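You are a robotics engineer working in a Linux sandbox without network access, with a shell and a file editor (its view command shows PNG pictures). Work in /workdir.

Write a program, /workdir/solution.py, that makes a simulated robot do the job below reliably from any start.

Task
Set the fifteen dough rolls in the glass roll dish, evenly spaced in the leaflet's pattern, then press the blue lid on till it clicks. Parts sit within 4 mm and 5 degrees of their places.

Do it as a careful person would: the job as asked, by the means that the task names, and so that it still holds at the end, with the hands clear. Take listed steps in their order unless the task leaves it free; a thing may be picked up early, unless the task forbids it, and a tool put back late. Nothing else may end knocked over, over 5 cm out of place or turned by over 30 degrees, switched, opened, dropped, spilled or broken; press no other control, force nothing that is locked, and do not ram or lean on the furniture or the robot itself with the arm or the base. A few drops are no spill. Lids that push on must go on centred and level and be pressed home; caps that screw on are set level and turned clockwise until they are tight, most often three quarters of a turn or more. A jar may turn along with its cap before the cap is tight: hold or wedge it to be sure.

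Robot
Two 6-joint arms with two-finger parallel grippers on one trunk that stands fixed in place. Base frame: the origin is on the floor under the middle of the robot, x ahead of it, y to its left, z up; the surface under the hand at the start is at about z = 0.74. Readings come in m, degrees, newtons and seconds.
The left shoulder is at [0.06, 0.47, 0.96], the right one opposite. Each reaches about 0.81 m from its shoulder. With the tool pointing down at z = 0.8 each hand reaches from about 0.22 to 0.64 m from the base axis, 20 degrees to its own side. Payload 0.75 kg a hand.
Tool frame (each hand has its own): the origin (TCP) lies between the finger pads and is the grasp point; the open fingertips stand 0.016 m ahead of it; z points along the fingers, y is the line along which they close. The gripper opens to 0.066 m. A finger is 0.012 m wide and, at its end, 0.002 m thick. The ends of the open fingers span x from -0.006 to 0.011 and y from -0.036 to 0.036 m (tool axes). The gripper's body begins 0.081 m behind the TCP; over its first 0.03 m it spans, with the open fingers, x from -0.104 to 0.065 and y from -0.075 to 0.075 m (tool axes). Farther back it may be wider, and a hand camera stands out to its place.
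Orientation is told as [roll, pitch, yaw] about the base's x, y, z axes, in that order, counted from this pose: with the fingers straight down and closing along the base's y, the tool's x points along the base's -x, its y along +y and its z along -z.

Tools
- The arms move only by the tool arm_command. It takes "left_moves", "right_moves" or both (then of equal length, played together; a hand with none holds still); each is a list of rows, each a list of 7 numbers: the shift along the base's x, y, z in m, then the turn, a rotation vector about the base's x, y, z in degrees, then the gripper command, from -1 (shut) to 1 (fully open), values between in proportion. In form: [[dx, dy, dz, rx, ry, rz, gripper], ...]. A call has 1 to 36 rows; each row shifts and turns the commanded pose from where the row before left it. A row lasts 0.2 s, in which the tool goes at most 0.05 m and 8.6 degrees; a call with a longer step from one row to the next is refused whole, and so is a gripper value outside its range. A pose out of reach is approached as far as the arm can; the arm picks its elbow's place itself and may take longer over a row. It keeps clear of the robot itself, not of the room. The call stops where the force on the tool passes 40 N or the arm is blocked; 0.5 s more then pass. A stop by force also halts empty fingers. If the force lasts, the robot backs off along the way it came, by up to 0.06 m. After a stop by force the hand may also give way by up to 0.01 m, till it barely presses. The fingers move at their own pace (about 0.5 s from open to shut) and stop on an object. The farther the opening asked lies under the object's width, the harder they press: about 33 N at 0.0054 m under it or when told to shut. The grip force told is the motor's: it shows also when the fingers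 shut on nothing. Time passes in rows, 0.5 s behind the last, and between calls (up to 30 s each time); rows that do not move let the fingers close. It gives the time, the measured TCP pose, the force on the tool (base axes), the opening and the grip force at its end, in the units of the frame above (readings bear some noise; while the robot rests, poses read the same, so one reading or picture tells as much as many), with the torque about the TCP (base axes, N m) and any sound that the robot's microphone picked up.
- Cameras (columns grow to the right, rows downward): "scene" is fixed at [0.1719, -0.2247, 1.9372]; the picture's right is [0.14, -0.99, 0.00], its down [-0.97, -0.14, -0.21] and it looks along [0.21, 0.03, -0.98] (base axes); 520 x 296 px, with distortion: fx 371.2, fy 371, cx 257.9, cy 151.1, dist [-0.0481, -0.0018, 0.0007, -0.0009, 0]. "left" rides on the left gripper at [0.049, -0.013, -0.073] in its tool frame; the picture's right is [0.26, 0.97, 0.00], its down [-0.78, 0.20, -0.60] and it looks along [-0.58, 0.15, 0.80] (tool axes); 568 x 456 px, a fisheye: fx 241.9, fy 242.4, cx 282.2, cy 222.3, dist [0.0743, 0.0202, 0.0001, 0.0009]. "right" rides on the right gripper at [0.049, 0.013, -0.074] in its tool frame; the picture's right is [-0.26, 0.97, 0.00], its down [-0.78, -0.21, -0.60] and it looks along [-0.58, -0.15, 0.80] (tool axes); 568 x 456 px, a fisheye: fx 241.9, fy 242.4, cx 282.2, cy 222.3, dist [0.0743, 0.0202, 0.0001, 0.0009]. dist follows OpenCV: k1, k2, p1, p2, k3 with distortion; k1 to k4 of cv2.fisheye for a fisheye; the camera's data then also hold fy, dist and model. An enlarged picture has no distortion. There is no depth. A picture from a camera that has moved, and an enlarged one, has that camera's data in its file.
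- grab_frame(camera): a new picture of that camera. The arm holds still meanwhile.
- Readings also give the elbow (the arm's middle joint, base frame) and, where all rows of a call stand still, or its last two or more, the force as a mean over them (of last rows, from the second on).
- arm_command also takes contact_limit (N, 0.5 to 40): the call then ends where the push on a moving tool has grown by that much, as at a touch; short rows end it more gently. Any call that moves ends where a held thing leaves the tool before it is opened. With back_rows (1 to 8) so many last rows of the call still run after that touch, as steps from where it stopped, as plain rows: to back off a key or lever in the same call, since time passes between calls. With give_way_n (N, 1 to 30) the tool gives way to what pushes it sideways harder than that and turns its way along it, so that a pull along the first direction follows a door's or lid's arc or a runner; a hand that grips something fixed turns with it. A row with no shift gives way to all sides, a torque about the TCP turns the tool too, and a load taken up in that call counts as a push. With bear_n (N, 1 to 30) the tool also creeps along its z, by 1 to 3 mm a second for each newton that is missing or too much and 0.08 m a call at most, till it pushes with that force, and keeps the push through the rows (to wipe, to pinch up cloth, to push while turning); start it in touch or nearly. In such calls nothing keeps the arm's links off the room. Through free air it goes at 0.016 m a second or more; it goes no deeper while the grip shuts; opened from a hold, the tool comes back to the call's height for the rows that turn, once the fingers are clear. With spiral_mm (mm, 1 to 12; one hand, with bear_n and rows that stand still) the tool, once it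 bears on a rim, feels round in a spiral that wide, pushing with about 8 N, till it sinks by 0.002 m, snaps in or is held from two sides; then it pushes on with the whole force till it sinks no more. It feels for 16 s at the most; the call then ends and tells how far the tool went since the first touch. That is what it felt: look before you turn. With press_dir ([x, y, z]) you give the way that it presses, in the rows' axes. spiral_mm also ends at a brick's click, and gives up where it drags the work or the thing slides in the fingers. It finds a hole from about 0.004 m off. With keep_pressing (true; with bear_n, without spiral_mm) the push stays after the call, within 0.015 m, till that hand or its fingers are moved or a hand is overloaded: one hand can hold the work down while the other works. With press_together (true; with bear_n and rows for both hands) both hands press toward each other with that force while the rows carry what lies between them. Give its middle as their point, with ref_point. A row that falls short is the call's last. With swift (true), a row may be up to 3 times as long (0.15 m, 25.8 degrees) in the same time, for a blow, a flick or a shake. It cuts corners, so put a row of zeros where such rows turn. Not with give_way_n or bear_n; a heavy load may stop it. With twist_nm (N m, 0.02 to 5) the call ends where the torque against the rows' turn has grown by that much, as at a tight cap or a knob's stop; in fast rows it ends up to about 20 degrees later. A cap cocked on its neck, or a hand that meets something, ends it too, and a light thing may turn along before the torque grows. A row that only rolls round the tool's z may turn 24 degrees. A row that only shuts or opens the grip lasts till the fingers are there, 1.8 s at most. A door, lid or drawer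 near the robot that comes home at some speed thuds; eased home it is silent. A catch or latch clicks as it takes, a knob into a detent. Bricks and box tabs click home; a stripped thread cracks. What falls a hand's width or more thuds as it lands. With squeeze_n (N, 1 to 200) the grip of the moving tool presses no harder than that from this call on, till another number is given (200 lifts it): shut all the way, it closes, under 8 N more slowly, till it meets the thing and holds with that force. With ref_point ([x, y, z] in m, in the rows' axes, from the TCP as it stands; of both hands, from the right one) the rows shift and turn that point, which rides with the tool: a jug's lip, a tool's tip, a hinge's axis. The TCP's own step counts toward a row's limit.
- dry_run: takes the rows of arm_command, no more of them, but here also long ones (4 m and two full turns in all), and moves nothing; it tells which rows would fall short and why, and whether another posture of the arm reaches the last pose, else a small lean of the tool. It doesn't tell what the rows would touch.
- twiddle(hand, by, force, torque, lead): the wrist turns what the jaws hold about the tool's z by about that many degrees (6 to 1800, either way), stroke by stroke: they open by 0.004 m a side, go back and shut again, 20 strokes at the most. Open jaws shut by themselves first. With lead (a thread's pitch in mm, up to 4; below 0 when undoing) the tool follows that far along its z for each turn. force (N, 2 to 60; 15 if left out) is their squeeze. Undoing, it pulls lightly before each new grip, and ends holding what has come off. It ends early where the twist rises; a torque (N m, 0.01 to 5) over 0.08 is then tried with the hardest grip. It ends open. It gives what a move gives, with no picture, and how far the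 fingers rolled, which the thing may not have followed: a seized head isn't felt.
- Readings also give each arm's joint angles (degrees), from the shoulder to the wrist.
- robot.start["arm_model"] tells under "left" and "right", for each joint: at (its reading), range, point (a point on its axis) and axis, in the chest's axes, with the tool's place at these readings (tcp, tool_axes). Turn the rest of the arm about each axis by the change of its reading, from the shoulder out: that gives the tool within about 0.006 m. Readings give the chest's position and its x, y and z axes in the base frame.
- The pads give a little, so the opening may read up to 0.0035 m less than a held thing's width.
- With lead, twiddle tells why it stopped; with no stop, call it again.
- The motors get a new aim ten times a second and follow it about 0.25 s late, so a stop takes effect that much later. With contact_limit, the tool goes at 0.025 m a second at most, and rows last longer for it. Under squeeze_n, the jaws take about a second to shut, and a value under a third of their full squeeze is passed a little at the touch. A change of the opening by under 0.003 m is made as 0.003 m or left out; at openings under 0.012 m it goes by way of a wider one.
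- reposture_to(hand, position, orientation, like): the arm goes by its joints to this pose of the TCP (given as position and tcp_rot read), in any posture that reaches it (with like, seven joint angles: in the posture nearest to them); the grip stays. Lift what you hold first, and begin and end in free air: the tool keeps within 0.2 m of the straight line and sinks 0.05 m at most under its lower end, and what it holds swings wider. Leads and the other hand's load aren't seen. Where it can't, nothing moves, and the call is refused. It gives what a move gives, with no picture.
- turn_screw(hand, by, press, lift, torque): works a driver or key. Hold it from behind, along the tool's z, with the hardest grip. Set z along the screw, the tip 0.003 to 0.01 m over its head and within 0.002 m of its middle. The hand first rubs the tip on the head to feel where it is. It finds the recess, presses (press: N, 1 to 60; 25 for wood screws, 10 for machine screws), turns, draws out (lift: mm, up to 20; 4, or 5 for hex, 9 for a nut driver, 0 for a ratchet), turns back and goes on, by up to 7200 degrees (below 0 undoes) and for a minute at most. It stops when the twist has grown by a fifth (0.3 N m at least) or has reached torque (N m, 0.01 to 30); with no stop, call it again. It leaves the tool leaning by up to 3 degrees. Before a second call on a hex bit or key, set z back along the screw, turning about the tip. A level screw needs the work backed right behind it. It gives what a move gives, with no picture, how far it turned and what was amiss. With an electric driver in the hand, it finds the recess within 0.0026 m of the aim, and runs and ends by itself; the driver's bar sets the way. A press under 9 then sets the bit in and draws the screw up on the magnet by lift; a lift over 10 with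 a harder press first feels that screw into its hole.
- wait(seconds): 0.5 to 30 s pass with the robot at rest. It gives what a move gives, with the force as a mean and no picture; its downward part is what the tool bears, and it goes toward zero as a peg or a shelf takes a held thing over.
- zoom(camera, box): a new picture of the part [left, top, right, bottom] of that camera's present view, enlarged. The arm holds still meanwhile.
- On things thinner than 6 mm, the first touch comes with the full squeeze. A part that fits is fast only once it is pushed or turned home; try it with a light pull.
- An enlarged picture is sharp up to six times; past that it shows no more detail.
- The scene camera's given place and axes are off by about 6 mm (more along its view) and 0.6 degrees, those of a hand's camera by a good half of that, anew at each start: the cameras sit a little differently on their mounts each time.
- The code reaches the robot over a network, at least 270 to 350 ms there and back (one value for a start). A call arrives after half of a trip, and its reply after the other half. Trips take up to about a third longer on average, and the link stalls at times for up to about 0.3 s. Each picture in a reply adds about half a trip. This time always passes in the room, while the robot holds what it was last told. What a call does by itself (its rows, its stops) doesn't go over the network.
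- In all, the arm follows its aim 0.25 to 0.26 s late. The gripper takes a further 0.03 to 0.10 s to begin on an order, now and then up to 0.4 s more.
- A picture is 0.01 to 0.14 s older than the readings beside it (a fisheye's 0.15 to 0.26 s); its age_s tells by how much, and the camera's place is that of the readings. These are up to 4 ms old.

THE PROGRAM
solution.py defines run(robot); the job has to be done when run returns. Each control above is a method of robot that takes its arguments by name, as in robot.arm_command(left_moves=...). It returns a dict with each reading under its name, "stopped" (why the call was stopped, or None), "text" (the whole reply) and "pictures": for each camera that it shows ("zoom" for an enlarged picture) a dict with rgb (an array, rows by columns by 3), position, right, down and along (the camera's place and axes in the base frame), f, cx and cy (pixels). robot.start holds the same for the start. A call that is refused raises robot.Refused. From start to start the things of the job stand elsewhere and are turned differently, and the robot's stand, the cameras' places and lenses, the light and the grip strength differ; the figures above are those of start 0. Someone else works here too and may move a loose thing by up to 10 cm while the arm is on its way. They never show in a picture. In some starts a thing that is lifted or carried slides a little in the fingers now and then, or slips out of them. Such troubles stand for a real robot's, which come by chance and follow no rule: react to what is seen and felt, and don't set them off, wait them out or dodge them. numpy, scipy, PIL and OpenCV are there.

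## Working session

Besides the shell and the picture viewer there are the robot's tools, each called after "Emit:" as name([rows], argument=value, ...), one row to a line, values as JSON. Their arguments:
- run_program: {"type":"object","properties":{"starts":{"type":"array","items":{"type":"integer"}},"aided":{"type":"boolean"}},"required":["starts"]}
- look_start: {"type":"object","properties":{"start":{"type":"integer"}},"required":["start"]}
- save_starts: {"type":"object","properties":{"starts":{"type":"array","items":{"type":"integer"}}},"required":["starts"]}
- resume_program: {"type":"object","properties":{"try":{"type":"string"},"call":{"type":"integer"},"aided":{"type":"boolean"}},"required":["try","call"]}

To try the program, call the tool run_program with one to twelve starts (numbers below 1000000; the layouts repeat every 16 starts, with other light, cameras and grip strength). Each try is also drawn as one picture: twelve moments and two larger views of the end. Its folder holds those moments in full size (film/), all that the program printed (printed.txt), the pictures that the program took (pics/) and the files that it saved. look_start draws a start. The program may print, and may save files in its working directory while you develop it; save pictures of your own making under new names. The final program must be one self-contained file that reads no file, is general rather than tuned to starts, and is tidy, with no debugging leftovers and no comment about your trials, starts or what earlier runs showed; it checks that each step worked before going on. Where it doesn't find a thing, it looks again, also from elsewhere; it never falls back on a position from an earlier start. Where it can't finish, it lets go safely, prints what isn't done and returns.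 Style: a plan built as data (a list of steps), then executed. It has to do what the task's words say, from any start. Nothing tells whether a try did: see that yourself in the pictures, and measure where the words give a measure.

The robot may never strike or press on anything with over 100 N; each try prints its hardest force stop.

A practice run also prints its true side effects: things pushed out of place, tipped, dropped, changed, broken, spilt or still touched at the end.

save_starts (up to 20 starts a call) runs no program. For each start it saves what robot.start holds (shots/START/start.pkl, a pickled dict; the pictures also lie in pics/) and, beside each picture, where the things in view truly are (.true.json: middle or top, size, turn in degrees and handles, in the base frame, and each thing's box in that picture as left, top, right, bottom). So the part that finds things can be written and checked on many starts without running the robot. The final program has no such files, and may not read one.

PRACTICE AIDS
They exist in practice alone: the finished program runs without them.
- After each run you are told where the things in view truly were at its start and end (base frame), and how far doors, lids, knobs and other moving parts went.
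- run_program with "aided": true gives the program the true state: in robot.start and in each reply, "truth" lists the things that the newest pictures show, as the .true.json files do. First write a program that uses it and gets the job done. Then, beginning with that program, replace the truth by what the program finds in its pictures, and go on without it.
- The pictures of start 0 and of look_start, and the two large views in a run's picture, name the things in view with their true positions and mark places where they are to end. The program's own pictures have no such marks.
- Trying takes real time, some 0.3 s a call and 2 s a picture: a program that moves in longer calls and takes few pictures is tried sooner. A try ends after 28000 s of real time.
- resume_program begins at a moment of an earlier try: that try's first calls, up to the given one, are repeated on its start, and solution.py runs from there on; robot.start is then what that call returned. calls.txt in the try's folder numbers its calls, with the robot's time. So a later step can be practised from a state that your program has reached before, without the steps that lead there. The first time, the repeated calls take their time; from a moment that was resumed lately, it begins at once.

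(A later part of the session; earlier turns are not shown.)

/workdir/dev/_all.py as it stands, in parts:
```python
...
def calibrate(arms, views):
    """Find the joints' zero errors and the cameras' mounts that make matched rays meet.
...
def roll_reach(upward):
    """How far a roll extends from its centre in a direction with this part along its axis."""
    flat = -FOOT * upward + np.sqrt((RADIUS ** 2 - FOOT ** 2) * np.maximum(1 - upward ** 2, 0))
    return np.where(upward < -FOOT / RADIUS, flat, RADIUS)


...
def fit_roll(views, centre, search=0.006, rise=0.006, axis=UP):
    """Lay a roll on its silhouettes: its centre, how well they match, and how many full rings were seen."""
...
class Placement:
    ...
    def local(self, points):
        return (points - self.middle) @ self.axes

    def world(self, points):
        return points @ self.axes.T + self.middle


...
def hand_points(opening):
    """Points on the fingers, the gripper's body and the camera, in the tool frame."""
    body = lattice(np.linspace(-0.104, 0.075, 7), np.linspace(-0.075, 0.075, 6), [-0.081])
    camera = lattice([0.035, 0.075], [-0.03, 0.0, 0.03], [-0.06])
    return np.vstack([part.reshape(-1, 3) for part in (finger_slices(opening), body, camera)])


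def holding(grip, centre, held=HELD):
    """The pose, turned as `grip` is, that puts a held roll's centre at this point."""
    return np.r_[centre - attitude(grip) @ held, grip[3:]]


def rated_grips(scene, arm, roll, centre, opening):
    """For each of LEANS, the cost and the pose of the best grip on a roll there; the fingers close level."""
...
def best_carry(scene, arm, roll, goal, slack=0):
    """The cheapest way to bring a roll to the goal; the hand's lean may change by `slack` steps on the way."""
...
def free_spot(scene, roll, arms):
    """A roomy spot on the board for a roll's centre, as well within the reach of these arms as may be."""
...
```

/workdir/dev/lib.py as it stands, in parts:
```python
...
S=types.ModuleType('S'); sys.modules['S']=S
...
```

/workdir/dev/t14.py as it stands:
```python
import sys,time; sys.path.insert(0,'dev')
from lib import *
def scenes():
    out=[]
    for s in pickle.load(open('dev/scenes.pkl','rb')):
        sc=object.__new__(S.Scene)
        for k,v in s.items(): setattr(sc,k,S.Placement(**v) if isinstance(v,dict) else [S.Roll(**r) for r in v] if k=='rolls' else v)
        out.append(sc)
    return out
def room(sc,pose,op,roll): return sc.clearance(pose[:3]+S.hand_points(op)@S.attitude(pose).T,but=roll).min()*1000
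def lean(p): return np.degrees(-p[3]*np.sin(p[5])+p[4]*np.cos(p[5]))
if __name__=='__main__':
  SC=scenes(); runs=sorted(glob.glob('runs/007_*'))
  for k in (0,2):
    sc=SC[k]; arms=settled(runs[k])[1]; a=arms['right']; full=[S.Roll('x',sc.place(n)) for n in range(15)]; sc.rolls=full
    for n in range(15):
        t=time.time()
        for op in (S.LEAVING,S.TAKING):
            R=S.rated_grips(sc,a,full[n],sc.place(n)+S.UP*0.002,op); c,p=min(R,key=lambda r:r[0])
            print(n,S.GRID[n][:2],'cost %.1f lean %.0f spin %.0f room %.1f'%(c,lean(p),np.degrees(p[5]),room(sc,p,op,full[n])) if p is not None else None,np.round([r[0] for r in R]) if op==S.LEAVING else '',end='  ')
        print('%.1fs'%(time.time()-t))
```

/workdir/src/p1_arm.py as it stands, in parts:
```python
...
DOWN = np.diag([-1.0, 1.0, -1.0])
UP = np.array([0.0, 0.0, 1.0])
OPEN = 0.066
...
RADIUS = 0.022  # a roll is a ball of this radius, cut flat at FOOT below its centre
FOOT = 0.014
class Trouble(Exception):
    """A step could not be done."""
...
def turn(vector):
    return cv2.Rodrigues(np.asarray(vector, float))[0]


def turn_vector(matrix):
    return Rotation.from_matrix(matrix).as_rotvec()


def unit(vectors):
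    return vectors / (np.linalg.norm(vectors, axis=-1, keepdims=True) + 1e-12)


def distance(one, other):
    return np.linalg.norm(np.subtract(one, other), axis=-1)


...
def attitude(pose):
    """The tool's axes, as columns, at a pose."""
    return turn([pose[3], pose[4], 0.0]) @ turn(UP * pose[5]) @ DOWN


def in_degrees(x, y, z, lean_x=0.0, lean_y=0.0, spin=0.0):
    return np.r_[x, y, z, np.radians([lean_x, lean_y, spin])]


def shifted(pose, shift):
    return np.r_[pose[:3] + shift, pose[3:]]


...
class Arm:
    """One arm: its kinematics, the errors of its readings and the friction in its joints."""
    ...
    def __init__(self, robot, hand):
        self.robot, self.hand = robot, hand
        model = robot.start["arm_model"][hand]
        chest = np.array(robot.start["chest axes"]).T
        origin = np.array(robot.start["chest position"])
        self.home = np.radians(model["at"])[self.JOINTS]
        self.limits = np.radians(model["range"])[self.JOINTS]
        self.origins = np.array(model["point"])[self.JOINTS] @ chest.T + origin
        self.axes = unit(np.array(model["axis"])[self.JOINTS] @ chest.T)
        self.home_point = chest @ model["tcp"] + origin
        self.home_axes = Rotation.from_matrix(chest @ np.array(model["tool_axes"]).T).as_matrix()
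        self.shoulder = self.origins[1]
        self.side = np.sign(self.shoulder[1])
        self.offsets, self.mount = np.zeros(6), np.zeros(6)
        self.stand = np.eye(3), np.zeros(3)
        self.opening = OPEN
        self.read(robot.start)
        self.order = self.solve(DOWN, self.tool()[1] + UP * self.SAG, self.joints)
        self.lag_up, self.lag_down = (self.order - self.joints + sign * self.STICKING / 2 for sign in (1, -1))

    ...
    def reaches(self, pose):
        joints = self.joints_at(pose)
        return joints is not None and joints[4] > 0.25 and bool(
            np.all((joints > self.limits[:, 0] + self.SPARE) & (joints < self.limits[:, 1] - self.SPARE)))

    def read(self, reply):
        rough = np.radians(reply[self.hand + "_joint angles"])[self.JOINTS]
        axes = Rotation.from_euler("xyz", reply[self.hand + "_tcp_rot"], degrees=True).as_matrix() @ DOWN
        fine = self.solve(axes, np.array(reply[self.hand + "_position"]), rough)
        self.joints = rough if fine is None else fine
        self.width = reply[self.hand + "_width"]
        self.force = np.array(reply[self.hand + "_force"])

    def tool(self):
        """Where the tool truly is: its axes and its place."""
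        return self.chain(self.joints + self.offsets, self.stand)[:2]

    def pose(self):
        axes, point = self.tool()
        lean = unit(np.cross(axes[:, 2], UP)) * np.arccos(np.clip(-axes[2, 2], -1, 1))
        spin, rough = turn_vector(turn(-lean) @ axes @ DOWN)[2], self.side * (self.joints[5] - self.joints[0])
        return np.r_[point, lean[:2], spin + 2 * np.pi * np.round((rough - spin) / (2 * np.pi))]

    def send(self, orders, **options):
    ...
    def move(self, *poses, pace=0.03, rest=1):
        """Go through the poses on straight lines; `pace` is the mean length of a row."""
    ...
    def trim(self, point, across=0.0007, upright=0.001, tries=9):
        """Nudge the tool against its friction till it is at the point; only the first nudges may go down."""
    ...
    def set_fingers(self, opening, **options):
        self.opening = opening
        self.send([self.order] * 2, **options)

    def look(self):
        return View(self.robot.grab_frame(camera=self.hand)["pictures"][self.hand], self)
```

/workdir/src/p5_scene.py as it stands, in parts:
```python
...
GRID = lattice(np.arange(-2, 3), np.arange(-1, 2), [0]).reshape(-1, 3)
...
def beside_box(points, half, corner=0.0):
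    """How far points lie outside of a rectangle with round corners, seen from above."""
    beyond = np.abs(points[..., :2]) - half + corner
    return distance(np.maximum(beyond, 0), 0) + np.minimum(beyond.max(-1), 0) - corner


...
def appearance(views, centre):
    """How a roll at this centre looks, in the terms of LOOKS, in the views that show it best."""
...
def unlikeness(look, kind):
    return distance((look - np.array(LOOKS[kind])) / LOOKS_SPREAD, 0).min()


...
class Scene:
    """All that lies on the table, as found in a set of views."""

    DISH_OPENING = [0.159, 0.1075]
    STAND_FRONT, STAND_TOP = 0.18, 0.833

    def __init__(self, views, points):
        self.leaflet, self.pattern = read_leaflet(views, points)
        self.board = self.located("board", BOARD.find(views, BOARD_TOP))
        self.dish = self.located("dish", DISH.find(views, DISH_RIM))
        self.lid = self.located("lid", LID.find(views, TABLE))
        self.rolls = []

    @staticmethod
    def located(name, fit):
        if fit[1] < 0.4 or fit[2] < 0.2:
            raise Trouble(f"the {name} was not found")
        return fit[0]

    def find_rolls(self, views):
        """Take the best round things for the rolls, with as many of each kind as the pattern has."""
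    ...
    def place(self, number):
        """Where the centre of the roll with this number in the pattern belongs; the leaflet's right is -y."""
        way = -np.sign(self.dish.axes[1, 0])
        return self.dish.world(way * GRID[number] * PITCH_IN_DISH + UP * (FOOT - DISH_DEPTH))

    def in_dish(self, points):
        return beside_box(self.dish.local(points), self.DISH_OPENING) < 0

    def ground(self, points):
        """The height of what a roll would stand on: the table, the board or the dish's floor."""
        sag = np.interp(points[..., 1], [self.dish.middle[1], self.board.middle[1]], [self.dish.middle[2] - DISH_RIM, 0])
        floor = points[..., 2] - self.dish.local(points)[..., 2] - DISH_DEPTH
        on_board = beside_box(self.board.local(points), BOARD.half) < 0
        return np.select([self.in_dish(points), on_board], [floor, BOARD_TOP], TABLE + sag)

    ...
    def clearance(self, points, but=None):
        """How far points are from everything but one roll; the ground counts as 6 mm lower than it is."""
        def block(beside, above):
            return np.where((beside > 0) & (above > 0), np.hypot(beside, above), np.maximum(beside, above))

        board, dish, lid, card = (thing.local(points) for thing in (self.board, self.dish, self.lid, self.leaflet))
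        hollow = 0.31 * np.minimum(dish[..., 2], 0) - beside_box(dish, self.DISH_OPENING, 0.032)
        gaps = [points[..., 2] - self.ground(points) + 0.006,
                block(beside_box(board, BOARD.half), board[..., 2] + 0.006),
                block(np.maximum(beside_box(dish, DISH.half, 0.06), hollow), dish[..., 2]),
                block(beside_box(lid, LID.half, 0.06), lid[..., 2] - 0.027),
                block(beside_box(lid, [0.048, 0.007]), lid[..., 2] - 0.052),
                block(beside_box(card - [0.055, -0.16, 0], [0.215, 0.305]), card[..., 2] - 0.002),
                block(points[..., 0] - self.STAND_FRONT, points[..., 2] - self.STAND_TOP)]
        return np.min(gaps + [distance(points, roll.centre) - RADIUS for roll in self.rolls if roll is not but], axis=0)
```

```bash
cd /workdir && python3 - <<'E'
s=open('src/p1_arm.py').read()
s=s.replace('''        self.opening = OPEN
        self.read(robot.start)
''','''        self.opening, self.heard = OPEN, ""
        self.read(robot.start)
''')
s=s.replace('''        self.force = np.array(reply[self.hand + "_force"])
''','''        self.heard += str(reply.get("heard", ""))
''')
s=s.replace('''        axes, point = self.tool()
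        lean = unit(np.cross(axes[:, 2], UP)) * np.arccos(np.clip(-axes[2, 2], -1, 1))
        spin, rough = turn_vector(turn(-lean) @ axes @ DOWN)[2], self.side * (self.joints[5] - self.joints[0])
        return np.r_[point, lean[:2], spin + 2 * np.pi * np.round((rough - spin) / (2 * np.pi))]
''','''        return pose_of(*self.tool(), self.side * (self.joints[5] - self.joints[0]))
''')
s=s.replace('''def in_degrees(''','''def pose_of(axes, point, rough_spin):
    """The pose of a tool with these axes, with its spin within half a turn of the rough one."""
    lean = unit(np.cross(axes[:, 2], UP)) * np.arccos(np.clip(-axes[2, 2], -1, 1))
    spin = turn_vector(turn(-lean) @ axes @ DOWN)[2]
    return np.r_[point, lean[:2], spin + 2 * np.pi * np.round((rough_spin - spin) / (2 * np.pi))]


def in_degrees(''')
open('src/p1_arm.py','w').write(s)
s=open('src/p5_scene.py').read()
s=s.replace('''"""How far points are from everything but one roll; the ground counts as 6 mm lower than it is."""''','''"""How far points are from everything but one roll or the lid; the ground counts as 6 mm lower than it is."""''')
s=s.replace('''                block(beside_box(lid, LID.half, 0.06), lid[..., 2] - 0.027),
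                block(beside_box(lid, [0.048, 0.007]), lid[..., 2] - 0.052),
''','')
s=s.replace('''        return np.min(gaps + [''','''        if but is not self.lid:
            gaps += [block(beside_box(lid, LID.half, 0.06), lid[..., 2] - 0.027),
                     block(beside_box(lid, [0.048, 0.007]), lid[..., 2] - 0.052)]
        return np.min(gaps + [''')
s=s.replace('''    def in_dish(self''','''    def move_dish(self, dish):
        """Take over a new placement of the dish; the rolls in it go along."""
        for roll in self.rolls:
            if self.in_dish(roll.centre):
                roll.centre = dish.world(self.dish.local(roll.centre))
        self.dish = dish

    def settled(self, number):
        """The roll that sits as it should at this place of the pattern, or None."""
        return next((roll for roll in self.rolls if roll.kind == self.pattern[number] and self.upright(roll)
                     and distance(roll.centre[:2], self.place(number)[:2]) < self.TOLERANCE), None)

    def in_dish(self''')
s=s.replace('''    STAND_FRONT, STAND_TOP = 0.18, 0.833
''','''    STAND_FRONT, STAND_TOP = 0.18, 0.833
    TOLERANCE = 0.0024
''')
open('src/p5_scene.py','w').write(s)
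E
cat > src/p7_job.py <<'E'


# --------------------------------------------------------------------- job

# Poses of the left hand, in metres and degrees; the right hand's are their mirror images.
PARK = (0.32, 0.5, 1.0, 0, 0, 0)
SWEEP = [(0.34, 0.20, 1.00, 0, 20, 0), (0.30, 0.30, 0.93, -20, -15, -30), (0.43, 0.28, 0.95, -15, 0, -55),
         (0.47, 0.22, 0.98, 10, -18, 10), (0.44, 0.12, 0.91, -10, -15, -20), (0.33, 0.08, 0.94, 15, 0, 35),
         (0.36, 0.12, 0.97, -15, 10, -90), (0.31, 0.15, 0.96, 0, 8, -130), (0.40, 0.34, 1.00, -5, 18, -15)]
SWEEP_RIGHT_END = [(0.42, 0.42, 0.97, 0, -15, -15), (0.44, 0.60, 1.02, 0, 15, 15), (0.44, 0.68, 1.00, 0, 10, -60)]
# Poses of the right hand from the middle of the dish's rim.
OVER_DISH = [(0.03, 0.10, 0.12, 0, 15, 0), (0.0, 0.05, 0.11, 0, 0, 100), (0.0, -0.05, 0.11, 0, 0, -80),
             (0.03, -0.10, 0.12, 0, 15, 0)]
ROLL_GRIP = 3
LID_GRIP = 200
FIN = np.array([0.0, 0.0, 0.05])  # where the lid is held, in its own frame


def mirrored(arm, pose):
    return in_degrees(*np.multiply(pose, [1, arm.side, 1, arm.side, 1, arm.side]))


class Job:
    """The steps of the job, and what is known between them."""

    def __init__(self, robot):
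        self.left, self.right = self.arms = [Arm(robot, hand) for hand in ("left", "right")]
        self.scene, self.surveys, self.load = None, 0, None

    # ---- getting about

    def travel(self, arm, *poses, load=np.zeros((0, 3)), but=None):
        """Go through the poses, as low as keeps the hand and the points of its load clear of everything."""
        other = self.right if arm is self.left else self.left
        self.park(other)
        points = np.vstack([hand_points(arm.opening), load])
        for height in np.arange(0.84, 0.97, 0.01):
            path = np.array([arm.pose(), *poses])
            path[:, 2] = np.maximum(path[:, 2], height)
            between = np.linspace(path[:-1], path[1:], 14).reshape(-1, 6)
            swept = np.array([pose[:3] + points @ attitude(pose).T for pose in between])
            if self.scene.clearance(swept, but).min() > 0.015:
                break
        arm.move(*path, poses[-1])

    def park(self, arm):
        pose, parked = arm.pose(), mirrored(arm, PARK)
        if distance(pose[:3], parked[:3]) > 0.03:
            risen = shifted(pose, UP * max(0.9 - pose[2], 0))
            arm.move(*[risen][:arm.reaches(risen)], parked)

    def views_from(self, arm, poses):
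        """Pictures from those of the poses that the hand reaches."""
        views = []
        for pose in filter(arm.reaches, poses):
            arm.move(pose, rest=2)
            views.append(arm.look())
        return views

    # ---- looking

    def survey(self):
        """Look the table over with both hands, each time from a little elsewhere, and find everything on it."""
        self.surveys += 1
        elsewhere, views = np.random.default_rng(self.surveys), []
        for arm, other, sweep in (self.left, self.right, SWEEP), (self.right, self.left, SWEEP + SWEEP_RIGHT_END):
            self.park(other)
            self.park(arm)
            arm.opening = OPEN
            changes = elsewhere.uniform(-1, 1, (len(sweep), 6)) * [0.02, 0.02, 0.0, 4, 4, 15] * (self.surveys > 1)
            views += self.views_from(arm, [mirrored(arm, pose) for pose in sweep + changes])
        scene = Scene(views, calibrate(self.arms, views))
        close = self.views_from(self.right, [shifted(in_degrees(*pose), scene.dish.middle) for pose in OVER_DISH])
        scene.dish = scene.located("dish", DISH.fit(close, scene.dish, rise=0.002, tilt=0.003))
        scene.find_rolls(views + close)
        self.scene = scene

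    def see_dish(self, view):
        self.scene.move_dish(self.scene.located("dish", DISH.fit([view], self.scene.dish)))

    def see_roll(self, view, roll, search=0.008):
        centre, match, rings = fit_roll([view], roll.centre, search, rise=0.0002)
        if match < 0.08 or unlikeness(appearance([view], centre), roll.kind) > 6:
            raise Trouble(f"a {roll.kind} roll is not where it was")
        roll.centre = centre

    def see_held(self, view):
        """Where the held roll's centre is in the tool frame."""
        centre = fit_roll([view], view.tool_point + view.tool_axes @ HELD, 0.003, 0.003)[0]
        return (centre - view.tool_point) @ view.tool_axes * [1, 0, 1]

    # ---- rolls

    def take(self, arm, roll, grip):
        """Close in on a roll, looking twice on the way, grip it gently and lift it."""
        if self.scene.upright(roll):
            roll.centre[2] = self.scene.ground(roll.centre) + FOOT
        arm.opening = TAKING
        self.travel(arm, holding(grip, roll.centre + UP * HOVER))
        self.see_roll(arm.look(), roll)
        pose = holding(grip, roll.centre + UP * NEAR)
        arm.move(pose, pace=0.015)
        arm.trim(pose[:3], across=0.002, upright=0.004)
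        self.see_roll(arm.look(), roll, search=0.005)
        pose = holding(grip, roll.centre)
        arm.move(shifted(pose, UP * 0.002), pace=0.012)
        arm.trim(pose[:3], across=0.0015, upright=0.0015)
        arm.set_fingers(0.0, squeeze_n=ROLL_GRIP)
        self.check_hold(arm)
        self.load = arm, roll
        arm.move(shifted(pose, UP * HOVER), pace=0.015)

    @staticmethod
    def check_hold(arm):
        if not 0.03 < arm.width < 0.047:
            raise Trouble(f"the {arm.hand} hand does not hold the roll")

    def leave(self, arm, roll, grip, goal, drop):
        """Lower the held roll till it is `drop` above where `goal` says it belongs, and let it go."""
        self.travel(arm, holding(grip, goal() + UP * HOVER), but=roll)
        view, precise = arm.look(), self.scene.in_dish(goal())
        self.check_hold(arm)
        if precise:
            self.see_dish(view)
        held = self.see_held(view)
        for height, across, upright in (NEAR, 0.0015, 0.004), (drop, 0.0007 if precise else 0.003, 0.001):
            pose = holding(grip, goal() + UP * height, held)
            arm.move(shifted(pose, UP * 0.002), pace=0.012)
            arm.trim(pose[:3], across, upright)
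        if precise:
            arm.trim(holding(grip, goal() + UP * drop, self.see_held(arm.look()))[:3], upright=0.002)
        self.check_hold(arm)
        arm.set_fingers(arm.width + 0.009)
        self.load, roll.centre = None, goal()
        arm.move(shifted(pose, UP * HOVER), pace=0.015)

    def set_aside(self, roll):
        """Bring a roll to a free spot on the board, where the right hand gets at it well."""
        options = []
        for arm in self.arms:
            spot = free_spot(self.scene, roll, [arm, self.right])
            options.append((best_carry(self.scene, arm, roll, spot, slack=2), spot))
        carry, spot = min(options, key=lambda option: option[0].cost)
        if carry.cost == np.inf:
            raise Trouble(f"neither hand gets at a {roll.kind} roll")
        lowest = roll_reach(-np.cos(carry.tilt)) if self.scene.upright(roll) else RADIUS
        self.take(carry.arm, roll, carry.take)
        self.leave(carry.arm, roll, carry.leave, lambda: spot, lowest - FOOT + 0.002)

    def set_roll(self):
        """Fill one more place of the pattern with the roll that is next at hand."""
        scene, arm = self.scene, self.right
        settled = [scene.settled(number) for number in range(len(GRID))]
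        wanted = [number for number in range(len(GRID)) if settled[number] is None]
        loose = [roll for roll in scene.rolls if roll not in settled]
        if not wanted:
            return
        if not loose:
            raise Trouble("a roll is missing")
        roll = min(loose, key=lambda roll: (not scene.in_dish(roll.centre), not scene.upright(roll),
                                            distance(roll.centre, arm.shoulder)))
        number = min((number for number in wanted if scene.pattern[number] == roll.kind),
                     key=lambda number: (distance(roll.centre, scene.place(number)) > 0.03, -np.abs(GRID[number]).sum()))
        if not scene.upright(roll):
            self.set_aside(roll)
            raise Trouble("tilted")
        carry = best_carry(scene, arm, roll, scene.place(number))
        if carry.cost > 9 and not scene.in_dish(roll.centre):
            self.set_aside(roll)
            carry = best_carry(scene, arm, roll, scene.place(number))
        for _ in range(3):
            if carry.cost == np.inf:
                raise Trouble(f"the right hand cannot bring a {roll.kind} roll to its place")
            self.take(arm, roll, carry.take)
            self.leave(arm, roll, carry.leave, lambda: scene.place(number), 0.002)
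            view = arm.look()
            self.see_dish(view)
            self.see_roll(view, roll)
            if scene.settled(number):
                return
            carry = best_carry(scene, arm, roll, scene.place(number))
        raise Trouble(f"a {roll.kind} roll does not stay at its place")

    def recover(self):
        for arm in self.arms:
            if arm.opening < TAKING:
                arm.set_fingers(max(arm.width + 0.009, LEAVING))
        self.load = None
        self.survey()


def run(robot):
    job = Job(robot)
    plan = [("look the table over", job.survey)] + [(f"set roll {n + 1}", job.set_roll) for n in range(len(GRID))]
    for name, step in plan:
        for attempt in range(3):
            try:
                if attempt:
                    job.recover()
                step()
                break
            except Trouble as trouble:
                print(f"{name}: {trouble}")
        else:
            return
    job.park(job.right)
E
cat > dev/wrap.py <<'E'

import pickle, time as _time, traceback
class _Log:
    def __init__(s, robot):
        s._r=robot; s.start=robot.start; s.Refused=robot.Refused; s.log=[('start',{},s._strip(robot.start))]; s.truth=robot.start.get('truth'); s.notes=[]
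    def _strip(s,o):
        o=dict(o); o['pictures']={c:{k:v for k,v in p.items() if k!='rgb'} for c,p in o.get('pictures',{}).items()}; return o
    def __getattr__(s,name):
        def call(**k):
            o=getattr(s._r,name)(**k); s.log.append((name,k,s._strip(o))); s.truth=o.get('truth',s.truth)
            if o.get('stopped'): _say(f'   [call {len(s.log)-1} {name} stopped: {o["stopped"]}]')
            extra=[l for l in o['text'].split('\n') if not l.startswith(('left_','right_','chest','time_s','left joints','right joints','taken'))]
            if name=='arm_command' and extra: _say(f'   [call {len(s.log)-1}]',extra)
            return o
        return call
_R=[None]; _T=open('trace.txt','w')
def _say(*a): print(*a,file=_T,flush=True)
_print=print
def print(*a,**k):
    if 'file' not in k: _print(f'[{len(_R[0].log)-1}]',*a,file=_T,flush=True); _print(f'[{len(_R[0].log)-1}]',*a)
    else: _print(*a,**k)
def _plain(x):
    if isinstance(x,Arm): return x.hand
    if isinstance(x,View): return 'view'
    if isinstance(x,(Roll,Placement,Scene)): return {k:_plain(v) for k,v in x.__dict__.items()}
    if isinstance(x,np.ndarray): return x.copy()
    if isinstance(x,(list,tuple)): return [_plain(v) for v in x]
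    if callable(x): return _plain(x())
    return x
def _spy(cls,name):
    f=getattr(cls,name,None)
    if f is None: return
    def g(self,*a,**k):
        r=_R[0]; note=dict(name=name,n0=len(r.log)-1,args=_plain(a),kw=_plain(list(k.items()))); r.notes.append(note)
        try: out=f(self,*a,**k); note['out']=_plain(out); return out
        except Trouble as t: note['trouble']=str(t); raise
        finally:
            note.update(n1=len(r.log)-1,after=_plain(a))
            if cls is Job and self.scene is not None:
                note['dish']=_plain(self.scene.dish)
                if name=='survey': note['scene']=_plain(self.scene); note['cal']={x.hand:(x.offsets,x.mount,x.stand) for x in self.arms}
            if cls is Arm: note['tool']=self.tool(); note['hand']=self.hand
    setattr(cls,name,g)
for _n in ('survey','see_dish','see_roll','see_held','take','leave','set_aside','set_roll','recover','turn_over','check_pattern','take_lid','set_lid','press_lid','see_lid'): _spy(Job,_n)
_spy(Arm,'trim')
_run=run
def run(robot):
    np.set_printoptions(precision=4,suppress=True,linewidth=200)
    r=_R[0]=_Log(robot); t=_time.process_time()
    try: _run(r)
    except Exception: print(traceback.format_exc())
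    finally: pickle.dump(r.log,open('log.pkl','wb')); pickle.dump(r.notes,open('notes.pkl','wb')); _print(f'calls {len(r.log)} cpu {_time.process_time()-t:.0f}s')
E
cat > dev/dry.py <<'E'
# offline: plan all transfers on the recorded scenes
import sys,time; sys.path.insert(0,'dev')
from t14 import *
SC=scenes(); runs=sorted(glob.glob('runs/007_*'))
for sc,run in zip(SC,runs):
    arms=settled(run)[1]; job=object.__new__(S.Job); job.arms=job.left,job.right=[arms['left'],arms['right']]; job.scene=sc; log=[]
    def take(arm,roll,grip): log.append('%s%s(%.2f,%.2f) %.0f/%.0fmm'%(arm.hand[0].upper(),roll.kind[0],*roll.centre[:2],lean(grip),room(sc,grip,S.TAKING,roll)))
    def leave(arm,roll,grip,goal,drop): roll.centre=goal(); log[-1]+='>%s %.0f/%.0fmm'%('dish' if sc.in_dish(goal()) else '(%.2f,%.2f)'%tuple(goal()[:2]),lean(grip),room(sc,grip,S.LEAVING,roll))
    job.take,job.leave=take,leave; job.see_dish=job.see_roll=lambda *a:None; job.right.look=lambda:None; t=time.time()
    for n in range(19):
        try: job.set_roll()
        except S.Trouble as e: log.append('!! '+str(e))
    print(run[-7:],len(log),'%.0fs'%(time.time()-t),sum(sc.settled(n) is not None for n in range(15)))
    if '-v' in sys.argv: print('   '+' | '.join(log))
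E
python3 dev/dry.py -v | cut -c1-900
```

```text
start32 24 16s 15
   Rw(0.25,-0.01) 0/13mm>dish 0/13mm | Rr(0.33,0.00) -14/11mm>dish -14/6mm | Rw(0.54,-0.18) -14/13mm>dish -14/8mm | Rr(0.25,0.10) -14/11mm>dish -14/6mm | Rw(0.45,-0.01) -14/11mm>dish -14/9mm | Rp(0.43,0.07) -28/10mm>dish -28/11mm | Rr(0.56,-0.04) -28/5mm>(0.32,-0.00) -14/11mm | Rr(0.32,-0.00) 14/11mm>dish 14/6mm | Lw(0.53,0.06) -14/12mm>(0.31,-0.00) -7/12mm | Rw(0.31,-0.00) 14/11mm>dish 14/9mm | Lr(0.27,0.24) 0/13mm>(0.31,-0.00) 0/13mm | Rr(0.31,-0.00) -14/11mm>dish -14/6mm | Lr(0.46,0.16) 0/12mm>(0.31,-0.00) 0/13mm | Rr(0.31,-0.00) 0/12mm>dish 0/13mm | Lp(0.34,0.26) 0/13mm>(0.31,-0.00) 0/13mm | Rp(0.31,-0.00) 0/12mm>dish 0/6mm | Lp(0.53,0.17) 0/12mm>(0.31,-0.00) 0/13mm | Rp(0.31,-0.00) -14/11mm>dish -14/8mm | Lw(0.43,0.23) 0/14mm>(0.31,-0.00) 0/13mm | Rw(0.31,-0.00) 0/12mm>dish 0/6mm | Lp(0.62,0.09) -28/12mm>(0.31,-0.00) -14/11mm | Rp(0.31,-0.00) 0/12mm>dish 0/12mm | Lw(0.51,0.25) 0/15m
start33 26 16s 15
   Rw(0.21,0.08) -14/12mm>dish -14/12mm | Rw(0.54,-0.12) -14/13mm>dish -14/12mm | Rw(0.37,0.06) -14/11mm>dish -14/12mm | Rp(0.29,0.15) -28/9mm>dish -28/11mm | Rw(0.54,-0.01) -28/6mm>dish -28/11mm | Lr(0.44,0.09) 0/12mm>(0.27,0.07) 0/12mm | Rr(0.27,0.07) -14/11mm>dish -14/5mm | Lp(0.25,0.24) 0/12mm>(0.27,0.07) 0/12mm | Rp(0.27,0.07) -7/12mm>dish -7/6mm | Lw(0.34,0.25) 0/13mm>(0.27,0.07) 0/12mm | Rw(0.27,0.07) -7/12mm>dish -7/13mm | Lr(0.43,0.22) 0/12mm>(0.27,0.07) 0/12mm | Rr(0.27,0.07) -14/11mm>dish -14/6mm | Lr(0.56,0.16) -7/13mm>(0.27,0.07) -7/12mm | Rr(0.27,0.07) 14/11mm>dish 14/5mm | Lp(0.27,0.31) 0/12mm>(0.27,0.07) 0/12mm | Rp(0.27,0.07) -7/12mm>dish -7/6mm | Lw(0.36,0.32) 0/15mm>(0.27,0.07) 0/12mm | Rw(0.27,0.07) -7/12mm>dish -7/11mm | Lp(0.50,0.32) 0/14mm>(0.27,0.07) 0/12mm | Rp(0.27,0.07) -7/12mm>dish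 -7/12mm | Lr(0.59,0.28) 0/14mm>(0.27,0.07) 0/12mm | Rr(0.27,0.07) -14/11mm>dish
start34 18 9s 15
   Rw(0.25,-0.08) 0/14mm>dish 0/13mm | Rr(0.31,-0.08) -14/11mm>dish -14/7mm | Rw(0.24,-0.01) 14/12mm>dish 14/9mm | Rw(0.43,-0.09) 0/13mm>dish 0/13mm | Rw(0.58,-0.34) 0/14mm>dish 0/13mm | Rw(0.39,-0.01) -7/13mm>dish -7/13mm | Rr(0.57,-0.24) -14/14mm>dish -14/5mm | Rr(0.25,0.06) 14/12mm>dish 14/6mm | Rp(0.55,-0.16) -7/14mm>dish -7/11mm | Rp(0.54,-0.08) -14/12mm>dish -14/5mm | Rr(0.50,-0.01) -14/12mm>dish -14/5mm | Lp(0.31,0.16) 0/14mm>(0.32,0.00) 0/13mm | Rp(0.32,0.00) 0/13mm>dish 0/6mm | Rp(0.62,-0.09) -28/13mm>dish -28/10mm | Lw(0.46,0.16) 0/14mm>(0.32,0.00) 0/13mm | Rw(0.32,0.00) 0/13mm>dish 0/11mm | Lr(0.62,0.07) -35/12mm>(0.32,0.00) -21/11mm | Rr(0.32,0.00) 0/13mm>dish 0/13mm
start37 28 16s 15
   Rw(0.28,0.07) -7/13mm>dish -7/13mm | Rw(0.38,0.06) -14/12mm>dish -14/12mm | Rw(0.62,-0.20) -21/13mm>dish -21/12mm | Rp(0.60,-0.09) -28/5mm>(0.28,0.06) -14/11mm | Rp(0.28,0.06) -7/12mm>dish -7/11mm | Rw(0.49,0.04) 28/7mm>dish 28/11mm | Lp(0.36,0.14) 0/12mm>(0.28,0.06) 0/13mm | Rp(0.28,0.06) -7/12mm>dish -7/6mm | Lr(0.42,0.14) 0/13mm>(0.28,0.06) 0/13mm | Rr(0.28,0.06) -14/11mm>dish -14/6mm | Lr(0.29,0.21) 0/12mm>(0.28,0.06) 0/13mm | Rr(0.28,0.06) -14/11mm>dish -14/5mm | Lw(0.43,0.22) 0/13mm>(0.28,0.06) 0/13mm | Rw(0.28,0.06) -7/12mm>dish -7/13mm | Lp(0.32,0.28) 0/12mm>(0.28,0.06) 0/13mm | Rp(0.28,0.06) -7/12mm>dish -7/6mm | Lr(0.39,0.31) 0/13mm>(0.28,0.06) 0/13mm | Rr(0.28,0.06) 14/11mm>dish 14/5mm | Lr(0.45,0.29) 0/13mm>(0.28,0.06) 0/13mm | Rr(0.28,0.06) -14/11mm>dish -14/5mm | Lw(0.64,0.21) -21/13mm>(0.28,0.06) -7/12mm | Rw(0.28,0.06) -7/12mm>dish -7/11mm | Lp(0.62,0.13) -28/13mm>(0.2
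start38 22 13s 15
   Rw(0.24,-0.03) 0/14mm>dish 0/13mm | Rw(0.31,-0.03) 0/13mm>dish 0/13mm | Rr(0.45,-0.04) -14/12mm>dish -14/6mm | Rp(0.36,0.04) -7/12mm>dish -7/13mm | Rw(0.29,0.08) -14/13mm>dish -14/12mm | Rr(0.55,-0.11) -14/12mm>dish -14/6mm | Rp(0.35,0.11) -21/12mm>dish -21/9mm | Lr(0.25,0.18) 0/12mm>(0.31,0.00) 0/13mm | Rr(0.31,0.00) 14/12mm>dish 14/6mm | Rp(0.52,0.03) -35/12mm>dish -35/7mm | Lr(0.42,0.14) 0/13mm>(0.31,0.00) 0/13mm | Rr(0.31,0.00) -14/12mm>dish -14/6mm | Lw(0.52,0.11) -7/13mm>(0.31,0.00) -7/13mm | Rw(0.31,0.00) 0/13mm>dish 0/6mm | Lw(0.38,0.21) 0/15mm>(0.31,0.00) 0/13mm | Rw(0.31,0.00) 0/13mm>dish 0/6mm | Lw(0.59,0.07) -28/13mm>(0.31,0.00) -14/12mm | Rw(0.31,0.00) 0/13mm>dish 0/11mm | Lp(0.48,0.21) 0/14mm>(0.31,0.00) 0/13mm | Rp(0.31,0.00) 0/13mm>dish 0/12mm | Lr(0.61,0.16) -21/12mm>(0.31,0.00) -14/12mm | Rr(0.31,0.00) 0/13mm>dish 0/12mm
start39 25 16s 15
   Rr(0.31,0.02) -14/10mm>dish -14/6mm | Rw(0.24,0.09) -14/10mm>dish -14/12mm | Rp(0.56,-0.15) -7/13mm>dish -7/13mm | Rw(0.43,0.01) -14/11mm>dish -14/8mm | Lr(0.24,0.17) 0/13mm>(0.31,0.01) 0/13mm | Rr(0.31,0.01) -14/11mm>dish -14/6mm | Lr(0.41,0.09) 0/12mm>(0.31,0.01) 0/13mm | Rr(0.31,0.01) 14/11mm>dish 14/6mm | Rp(0.31,0.16) -35/11mm>dish -35/9mm | Lw(0.38,0.17) 0/14mm>(0.31,0.01) 0/13mm | Rw(0.31,0.01) -14/11mm>dish -14/9mm | Lp(0.51,0.10) -7/12mm>(0.31,0.01) -7/12mm | Rp(0.31,0.01) -14/11mm>dish -14/8mm | Lp(0.29,0.24) 0/13mm>(0.31,0.01) 0/13mm | Rp(0.31,0.01) 0/13mm>dish 0/13mm | Lr(0.50,0.18) 0/13mm>(0.31,0.01) 0/13mm | Rr(0.31,0.01) -14/11mm>dish -14/6mm | Lr(0.41,0.24) 0/14mm>(0.31,0.01) 0/13mm | Rr(0.31,0.01) 0/13mm>dish 0/12mm | Lw(0.60,0.13) -21/13mm>(0.31,0.01) -7/12mm | Rw(0.31,0.01) 0/13mm>dish 0/6mm | Lw(0.58,0.22) -7/14mm>(0.31,0.01) -7/12mm | Rw(0.31,0.01) 0/13mm>dish 0/6
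start40 20 11s 15
   Rw(0.30,-0.09) 0/13mm>dish 0/13mm | Rw(0.38,-0.10) 0/14mm>dish 0/13mm | Rw(0.24,-0.01) 0/13mm>dish 0/13mm | Rp(0.45,-0.10) 0/13mm>dish 0/12mm | Rp(0.37,-0.03) 14/11mm>dish 14/8mm | Rr(0.55,-0.20) -14/12mm>dish -14/5mm | Rr(0.45,-0.01) -14/11mm>dish -14/5mm | Rp(0.34,0.07) -14/11mm>dish -14/8mm | Rr(0.26,0.14) -28/11mm>dish -28/6mm | Rr(0.46,0.05) -28/10mm>dish -28/6mm | Lw(0.35,0.15) 0/14mm>(0.31,0.00) 0/12mm | Rw(0.31,0.00) 0/13mm>dish 0/6mm | Rp(0.61,-0.06) -35/12mm>(0.32,-0.10) -21/11mm | Rp(0.32,-0.10) 0/12mm>dish 0/13mm | Lw(0.44,0.15) 0/14mm>(0.31,0.00) 0/12mm | Rw(0.31,0.00) 0/13mm>dish 0/6mm | Lr(0.60,0.05) -35/12mm>(0.31,0.00) -21/11mm | Rr(0.31,0.00) 0/13mm>dish 0/12mm | Lw(0.52,0.14) -7/13mm>(0.31,0.00) -7/12mm | Rw(0.31,0.00) 0/13mm>dish 0/11mm
start41 19 18s 2
   Rw(0.29,0.09) -14/12mm>dish -14/12mm | Rr(0.55,-0.09) -14/13mm>dish -14/6mm | !! neither hand gets at a white roll | !! neither hand gets at a white roll | !! neither hand gets at a white roll | !! neither hand gets at a white roll | !! neither hand gets at a white roll | !! neither hand gets at a white roll | !! neither hand gets at a white roll | !! neither hand gets at a white roll | !! neither hand gets at a white roll | !! neither hand gets at a white roll | !! neither hand gets at a white roll | !! neither hand gets at a white roll | !! neither hand gets at a white roll | !! neither hand gets at a white roll | !! neither hand gets at a white roll | !! neither hand gets at a white roll | !! neither hand gets at a white roll
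start42 26 17s 15
   Rw(0.24,0.07) -7/13mm>dish -7/13mm | Rp(0.32,0.05) -7/11mm>dish -7/13mm | Rw(0.43,0.04) -21/11mm>dish -21/12mm | Rw(0.24,0.14) -28/11mm>dish -28/11mm | Lp(0.51,0.05) -14/11mm>(0.28,0.06) -14/12mm | Rp(0.28,0.06) -14/12mm>dish -14/8mm | Lr(0.41,0.15) 0/12mm>(0.28,0.06) 0/13mm | Rr(0.28,0.06) -14/12mm>dish -14/5mm | Lr(0.32,0.22) 0/12mm>(0.28,0.06) 0/13mm | Rr(0.28,0.06) -14/12mm>dish -14/6mm | Lw(0.51,0.16) 0/13mm>(0.28,0.06) 0/13mm | Rw(0.28,0.06) -14/12mm>dish -14/9mm | Lr(0.43,0.21) 0/12mm>(0.28,0.06) 0/13mm | Rr(0.28,0.06) 14/11mm>dish 14/5mm | Lr(0.62,0.08) -35/9mm>(0.28,0.06) -21/11mm | Rr(0.28,0.06) -14/12mm>dish -14/7mm | Lp(0.31,0.30) 0/13mm>(0.28,0.06) 0/13mm | Rp(0.28,0.06) -14/12mm>dish -14/9mm | Lp(0.60,0.15) -21/12mm>(0.28,0.06) -14/12mm | Rp(0.28,0.06) -7/12mm>dish -7/13mm | Lw(0.40,0.28) 0/14mm>(0.28,0.06) 0/13mm | Rw(0.28,0.06) -7/12mm>dish -7/6mm | Lw(0.48,0.29) 0/15m
start43 24 15s 15
   Rr(0.31,0.02) -14/12mm>dish -14/6mm | Rw(0.53,-0.14) -7/13mm>dish -7/11mm | Rw(0.24,0.09) -21/12mm>dish -21/9mm | Rw(0.42,0.02) -14/12mm>dish -14/12mm | Rp(0.31,0.09) -14/11mm>dish -14/11mm | Rp(0.54,-0.05) -21/12mm>dish -21/9mm | Lr(0.24,0.16) 0/13mm>(0.30,0.02) 0/13mm | Rr(0.30,0.02) -14/12mm>dish -14/6mm | Lw(0.54,0.04) -21/12mm>(0.30,0.02) -14/12mm | Rw(0.30,0.02) -14/12mm>dish -14/9mm | Lr(0.46,0.11) 0/13mm>(0.30,0.02) 0/13mm | Rr(0.30,0.02) 14/12mm>dish 14/5mm | Lr(0.38,0.17) 0/13mm>(0.30,0.02) 0/13mm | Rr(0.30,0.02) -14/12mm>dish -14/6mm | Lp(0.25,0.23) 7/13mm>(0.30,0.02) 7/13mm | Rp(0.30,0.02) -14/12mm>dish -14/9mm | Lw(0.36,0.24) 0/13mm>(0.30,0.02) 0/13mm | Rw(0.30,0.02) 0/13mm>dish 0/6mm | Lr(0.43,0.23) 0/13mm>(0.30,0.02) 0/13mm | Rr(0.30,0.02) 0/13mm>dish 0/11mm | Lp(0.60,0.15) -21/12mm>(0.30,0.02) -14/12mm | Rp(0.30,0.02) 0/13mm>dish 0/12mm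 | Lw(0.57,0.25) 0/15mm>(0.30,0.0
start44 26 18s 15
   Rp(0.54,-0.13) -7/11mm>dish -7/13mm | Rr(0.29,0.09) -14/13mm>dish -14/6mm | Rp(0.55,-0.05) -21/11mm>dish -21/12mm | Rw(0.29,0.15) -28/11mm>dish -28/11mm | Lw(0.43,0.10) 0/13mm>(0.26,0.10) 0/13mm | Rw(0.26,0.10) -14/12mm>dish -14/6mm | Lw(0.22,0.19) 0/13mm>(0.26,0.10) 0/13mm | Rw(0.26,0.10) -14/12mm>dish -14/12mm | Lr(0.33,0.25) 0/13mm>(0.26,0.10) 0/13mm | Rr(0.26,0.10) -14/12mm>dish -14/5mm | Lr(0.42,0.27) 0/13mm>(0.26,0.10) 0/13mm | Rr(0.26,0.10) 14/12mm>dish 14/6mm | Lw(0.60,0.15) -21/12mm>(0.26,0.10) -14/12mm | Rw(0.26,0.10) -14/12mm>dish -14/6mm | Lr(0.51,0.22) 0/13mm>(0.26,0.10) 0/13mm | Rr(0.26,0.10) -14/12mm>dish -14/6mm | Lp(0.30,0.35) 0/13mm>(0.26,0.10) 0/13mm | Rp(0.26,0.10) -14/12mm>dish -14/9mm | Lw(0.60,0.23) -7/14mm>(0.26,0.10) -7/13mm | Rw(0.26,0.10) -14/12mm>dish -14/6mm | Lp(0.43,0.35) 0/14mm>(0.26,0.10) 0/13mm | Rp(0.26,0.10) -14/12mm>dish -14/12mm | Lw(0.49,0.35) 0/
start45 26 19s 15
   Rr(0.24,0.04) -14/11mm>dish -14/6mm | Lr(0.22,0.11) -7/11mm>(0.29,0.05) -7/12mm | Rr(0.29,0.05) -14/11mm>dish -14/6mm | Rp(0.54,-0.10) -14/12mm>dish -14/12mm | Rr(0.49,-0.02) 14/12mm>dish 14/6mm | Rw(0.38,0.07) -21/10mm>dish -21/11mm | Lw(0.45,0.07) 0/13mm>(0.29,0.05) 0/13mm | Rw(0.29,0.05) -14/11mm>dish -14/8mm | Lp(0.47,0.13) 0/12mm>(0.29,0.05) 0/13mm | Rp(0.29,0.05) -14/11mm>dish -14/9mm | Lp(0.57,0.05) -28/11mm>(0.29,0.05) -14/11mm | Rp(0.29,0.05) -7/12mm>dish -7/13mm | Lw(0.22,0.29) 28/9mm>(0.29,0.05) 14/11mm | Rw(0.29,0.05) -7/12mm>dish -7/5mm | Lw(0.57,0.12) -14/13mm>(0.29,0.05) -7/12mm | Rw(0.29,0.05) 0/13mm>dish 0/6mm | Lr(0.30,0.30) 0/14mm>(0.29,0.05) 0/13mm | Rr(0.29,0.05) -14/11mm>dish -14/6mm | Lw(0.47,0.23) 0/13mm>(0.29,0.05) 0/13mm | Rw(0.29,0.05) -7/12mm>dish -7/6mm | Lw(0.37,0.28) 0/14mm>(0.29,0.05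) 0/13mm | Rw(0.29,0.05) -7/12mm>dish -7/11mm | Lp(0.58,0.20) -7/13mm>(
```

```bash
cd /workdir && cat > dev/t15.py <<'E'
import sys,time; sys.path.insert(0,'dev')
from t14 import *
SC=scenes(); runs=sorted(glob.glob('runs/007_*')); sc=SC[7]; arms=settled(runs[7])[1]
print(sc.dish.middle,sc.board.middle)
for r in sorted(sc.rolls,key=lambda r:S.distance(r.centre,arms['right'].shoulder)):
    print(r.kind,r.centre.round(3),sc.upright(r),'card %.3f'%sc.leaflet.local(r.centre)[2],*[h[0]+str(np.round([c for c,p in S.rated_grips(sc,a,r,r.centre,S.TAKING)])) for h,a in arms.items()])
E
python3 dev/t15.py; cat src/p*.py dev/wrap.py > solution.py
```

```text
[ 0.3792 -0.1474  0.7952] [0.3859 0.1938 0.7521]
white [0.286 0.094 0.766] True card 0.299 l[3. 2. 2. 1. 1. 0. 0. 0. 1. 1. 2. 3. 8.] r[inf inf 11.  2.  1.  2. inf  2.  1.  1.  9. 11. inf]
rye [ 0.554 -0.094  0.755] True card 0.086 l[inf inf inf inf inf inf inf inf inf inf inf inf inf] r[12. 10.  8.  4.  2. inf inf inf  2.  4.  9. 10. 12.]
white [0.537 0.004 0.755] True card 0.089 l[inf inf inf inf inf inf inf inf inf inf inf inf inf] r[inf inf inf inf inf inf inf inf inf inf inf inf inf]
white [0.242 0.195 0.766] True card 0.325 l[4. 3. 2. 1. 1. 0. 0. 1. 1. 1. 2. 2. 5.] r[inf inf inf inf inf inf inf inf inf inf inf inf inf]
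white [0.388 0.151 0.766] True card 0.204 l[ 6.  2.  2.  1.  1.  0.  0.  0.  1.  1.  2.  2. 10.] r[inf inf inf inf inf inf inf inf inf inf inf inf inf]
rye [0.245 0.266 0.766] True card 0.313 l[5. 3. 2. 1. 1. 0. 0. 1. 1. 1. 2. 3. 7.] r[inf inf inf inf inf inf inf inf inf inf inf inf inf]
poppy [0.492 0.169 0.765] True card 0.112 l[4. 3. 2. 2. 1. 0. 0. 0. 1. 2. 2. 3. 7.] r[inf inf inf inf inf inf inf inf inf inf inf inf inf]
poppy [0.313 0.265 0.766] True card 0.255 l[4. 3. 2. 1. 1. 0. 0. 0. 1. 1. 2. 3. 4.] r[inf inf inf inf inf inf inf inf inf inf inf inf inf]
rye [0.606 0.088 0.762] False card 0.023 l[14.  9.  7. inf inf inf inf inf inf inf 12. inf inf] r[inf inf inf inf inf inf inf inf inf inf inf inf inf]
rye [0.456 0.266 0.765] True card 0.131 l[4. 3. 2. 1. 1. 0. 0. 0. 1. 1. 2. 3. 4.] r[inf inf inf inf inf inf inf inf inf inf inf inf inf]
white [0.297 0.354 0.755] True card 0.252 l[3. 2. 1. 1. 0. 0. 0. 0. 0. 1. 1. 2. 3.] r[inf inf inf inf inf inf inf inf inf inf inf inf inf]
white [0.58  0.229 0.762] False card 0.027 l[11.  5.  2.  1.  1.  1.  2.  1.  1.  2.  3.  5.  6.] r[inf inf inf inf inf inf inf inf inf inf inf inf inf]
rye [0.369 0.363 0.754] True card 0.188 l[3. 3. 2. 1. 1. 0. 0. 0. 1. 1. 2. 3. 3.] r[inf inf inf inf inf inf inf inf inf inf inf inf inf]
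poppy [0.467 0.338 0.754] True card 0.107 l[3. 3. 2. 1. 1. 0. 0. 0. 1. 1. 2. 3. 4.] r[inf inf inf inf inf inf inf inf inf inf inf inf inf]
poppy [0.587 0.334 0.755] True card 0.005 l[3. 2. 1. 1. 0. 0. 0. 0. 1. 1. 2. 2. 3.] r[inf inf inf inf inf inf inf inf inf inf inf inf inf]
```

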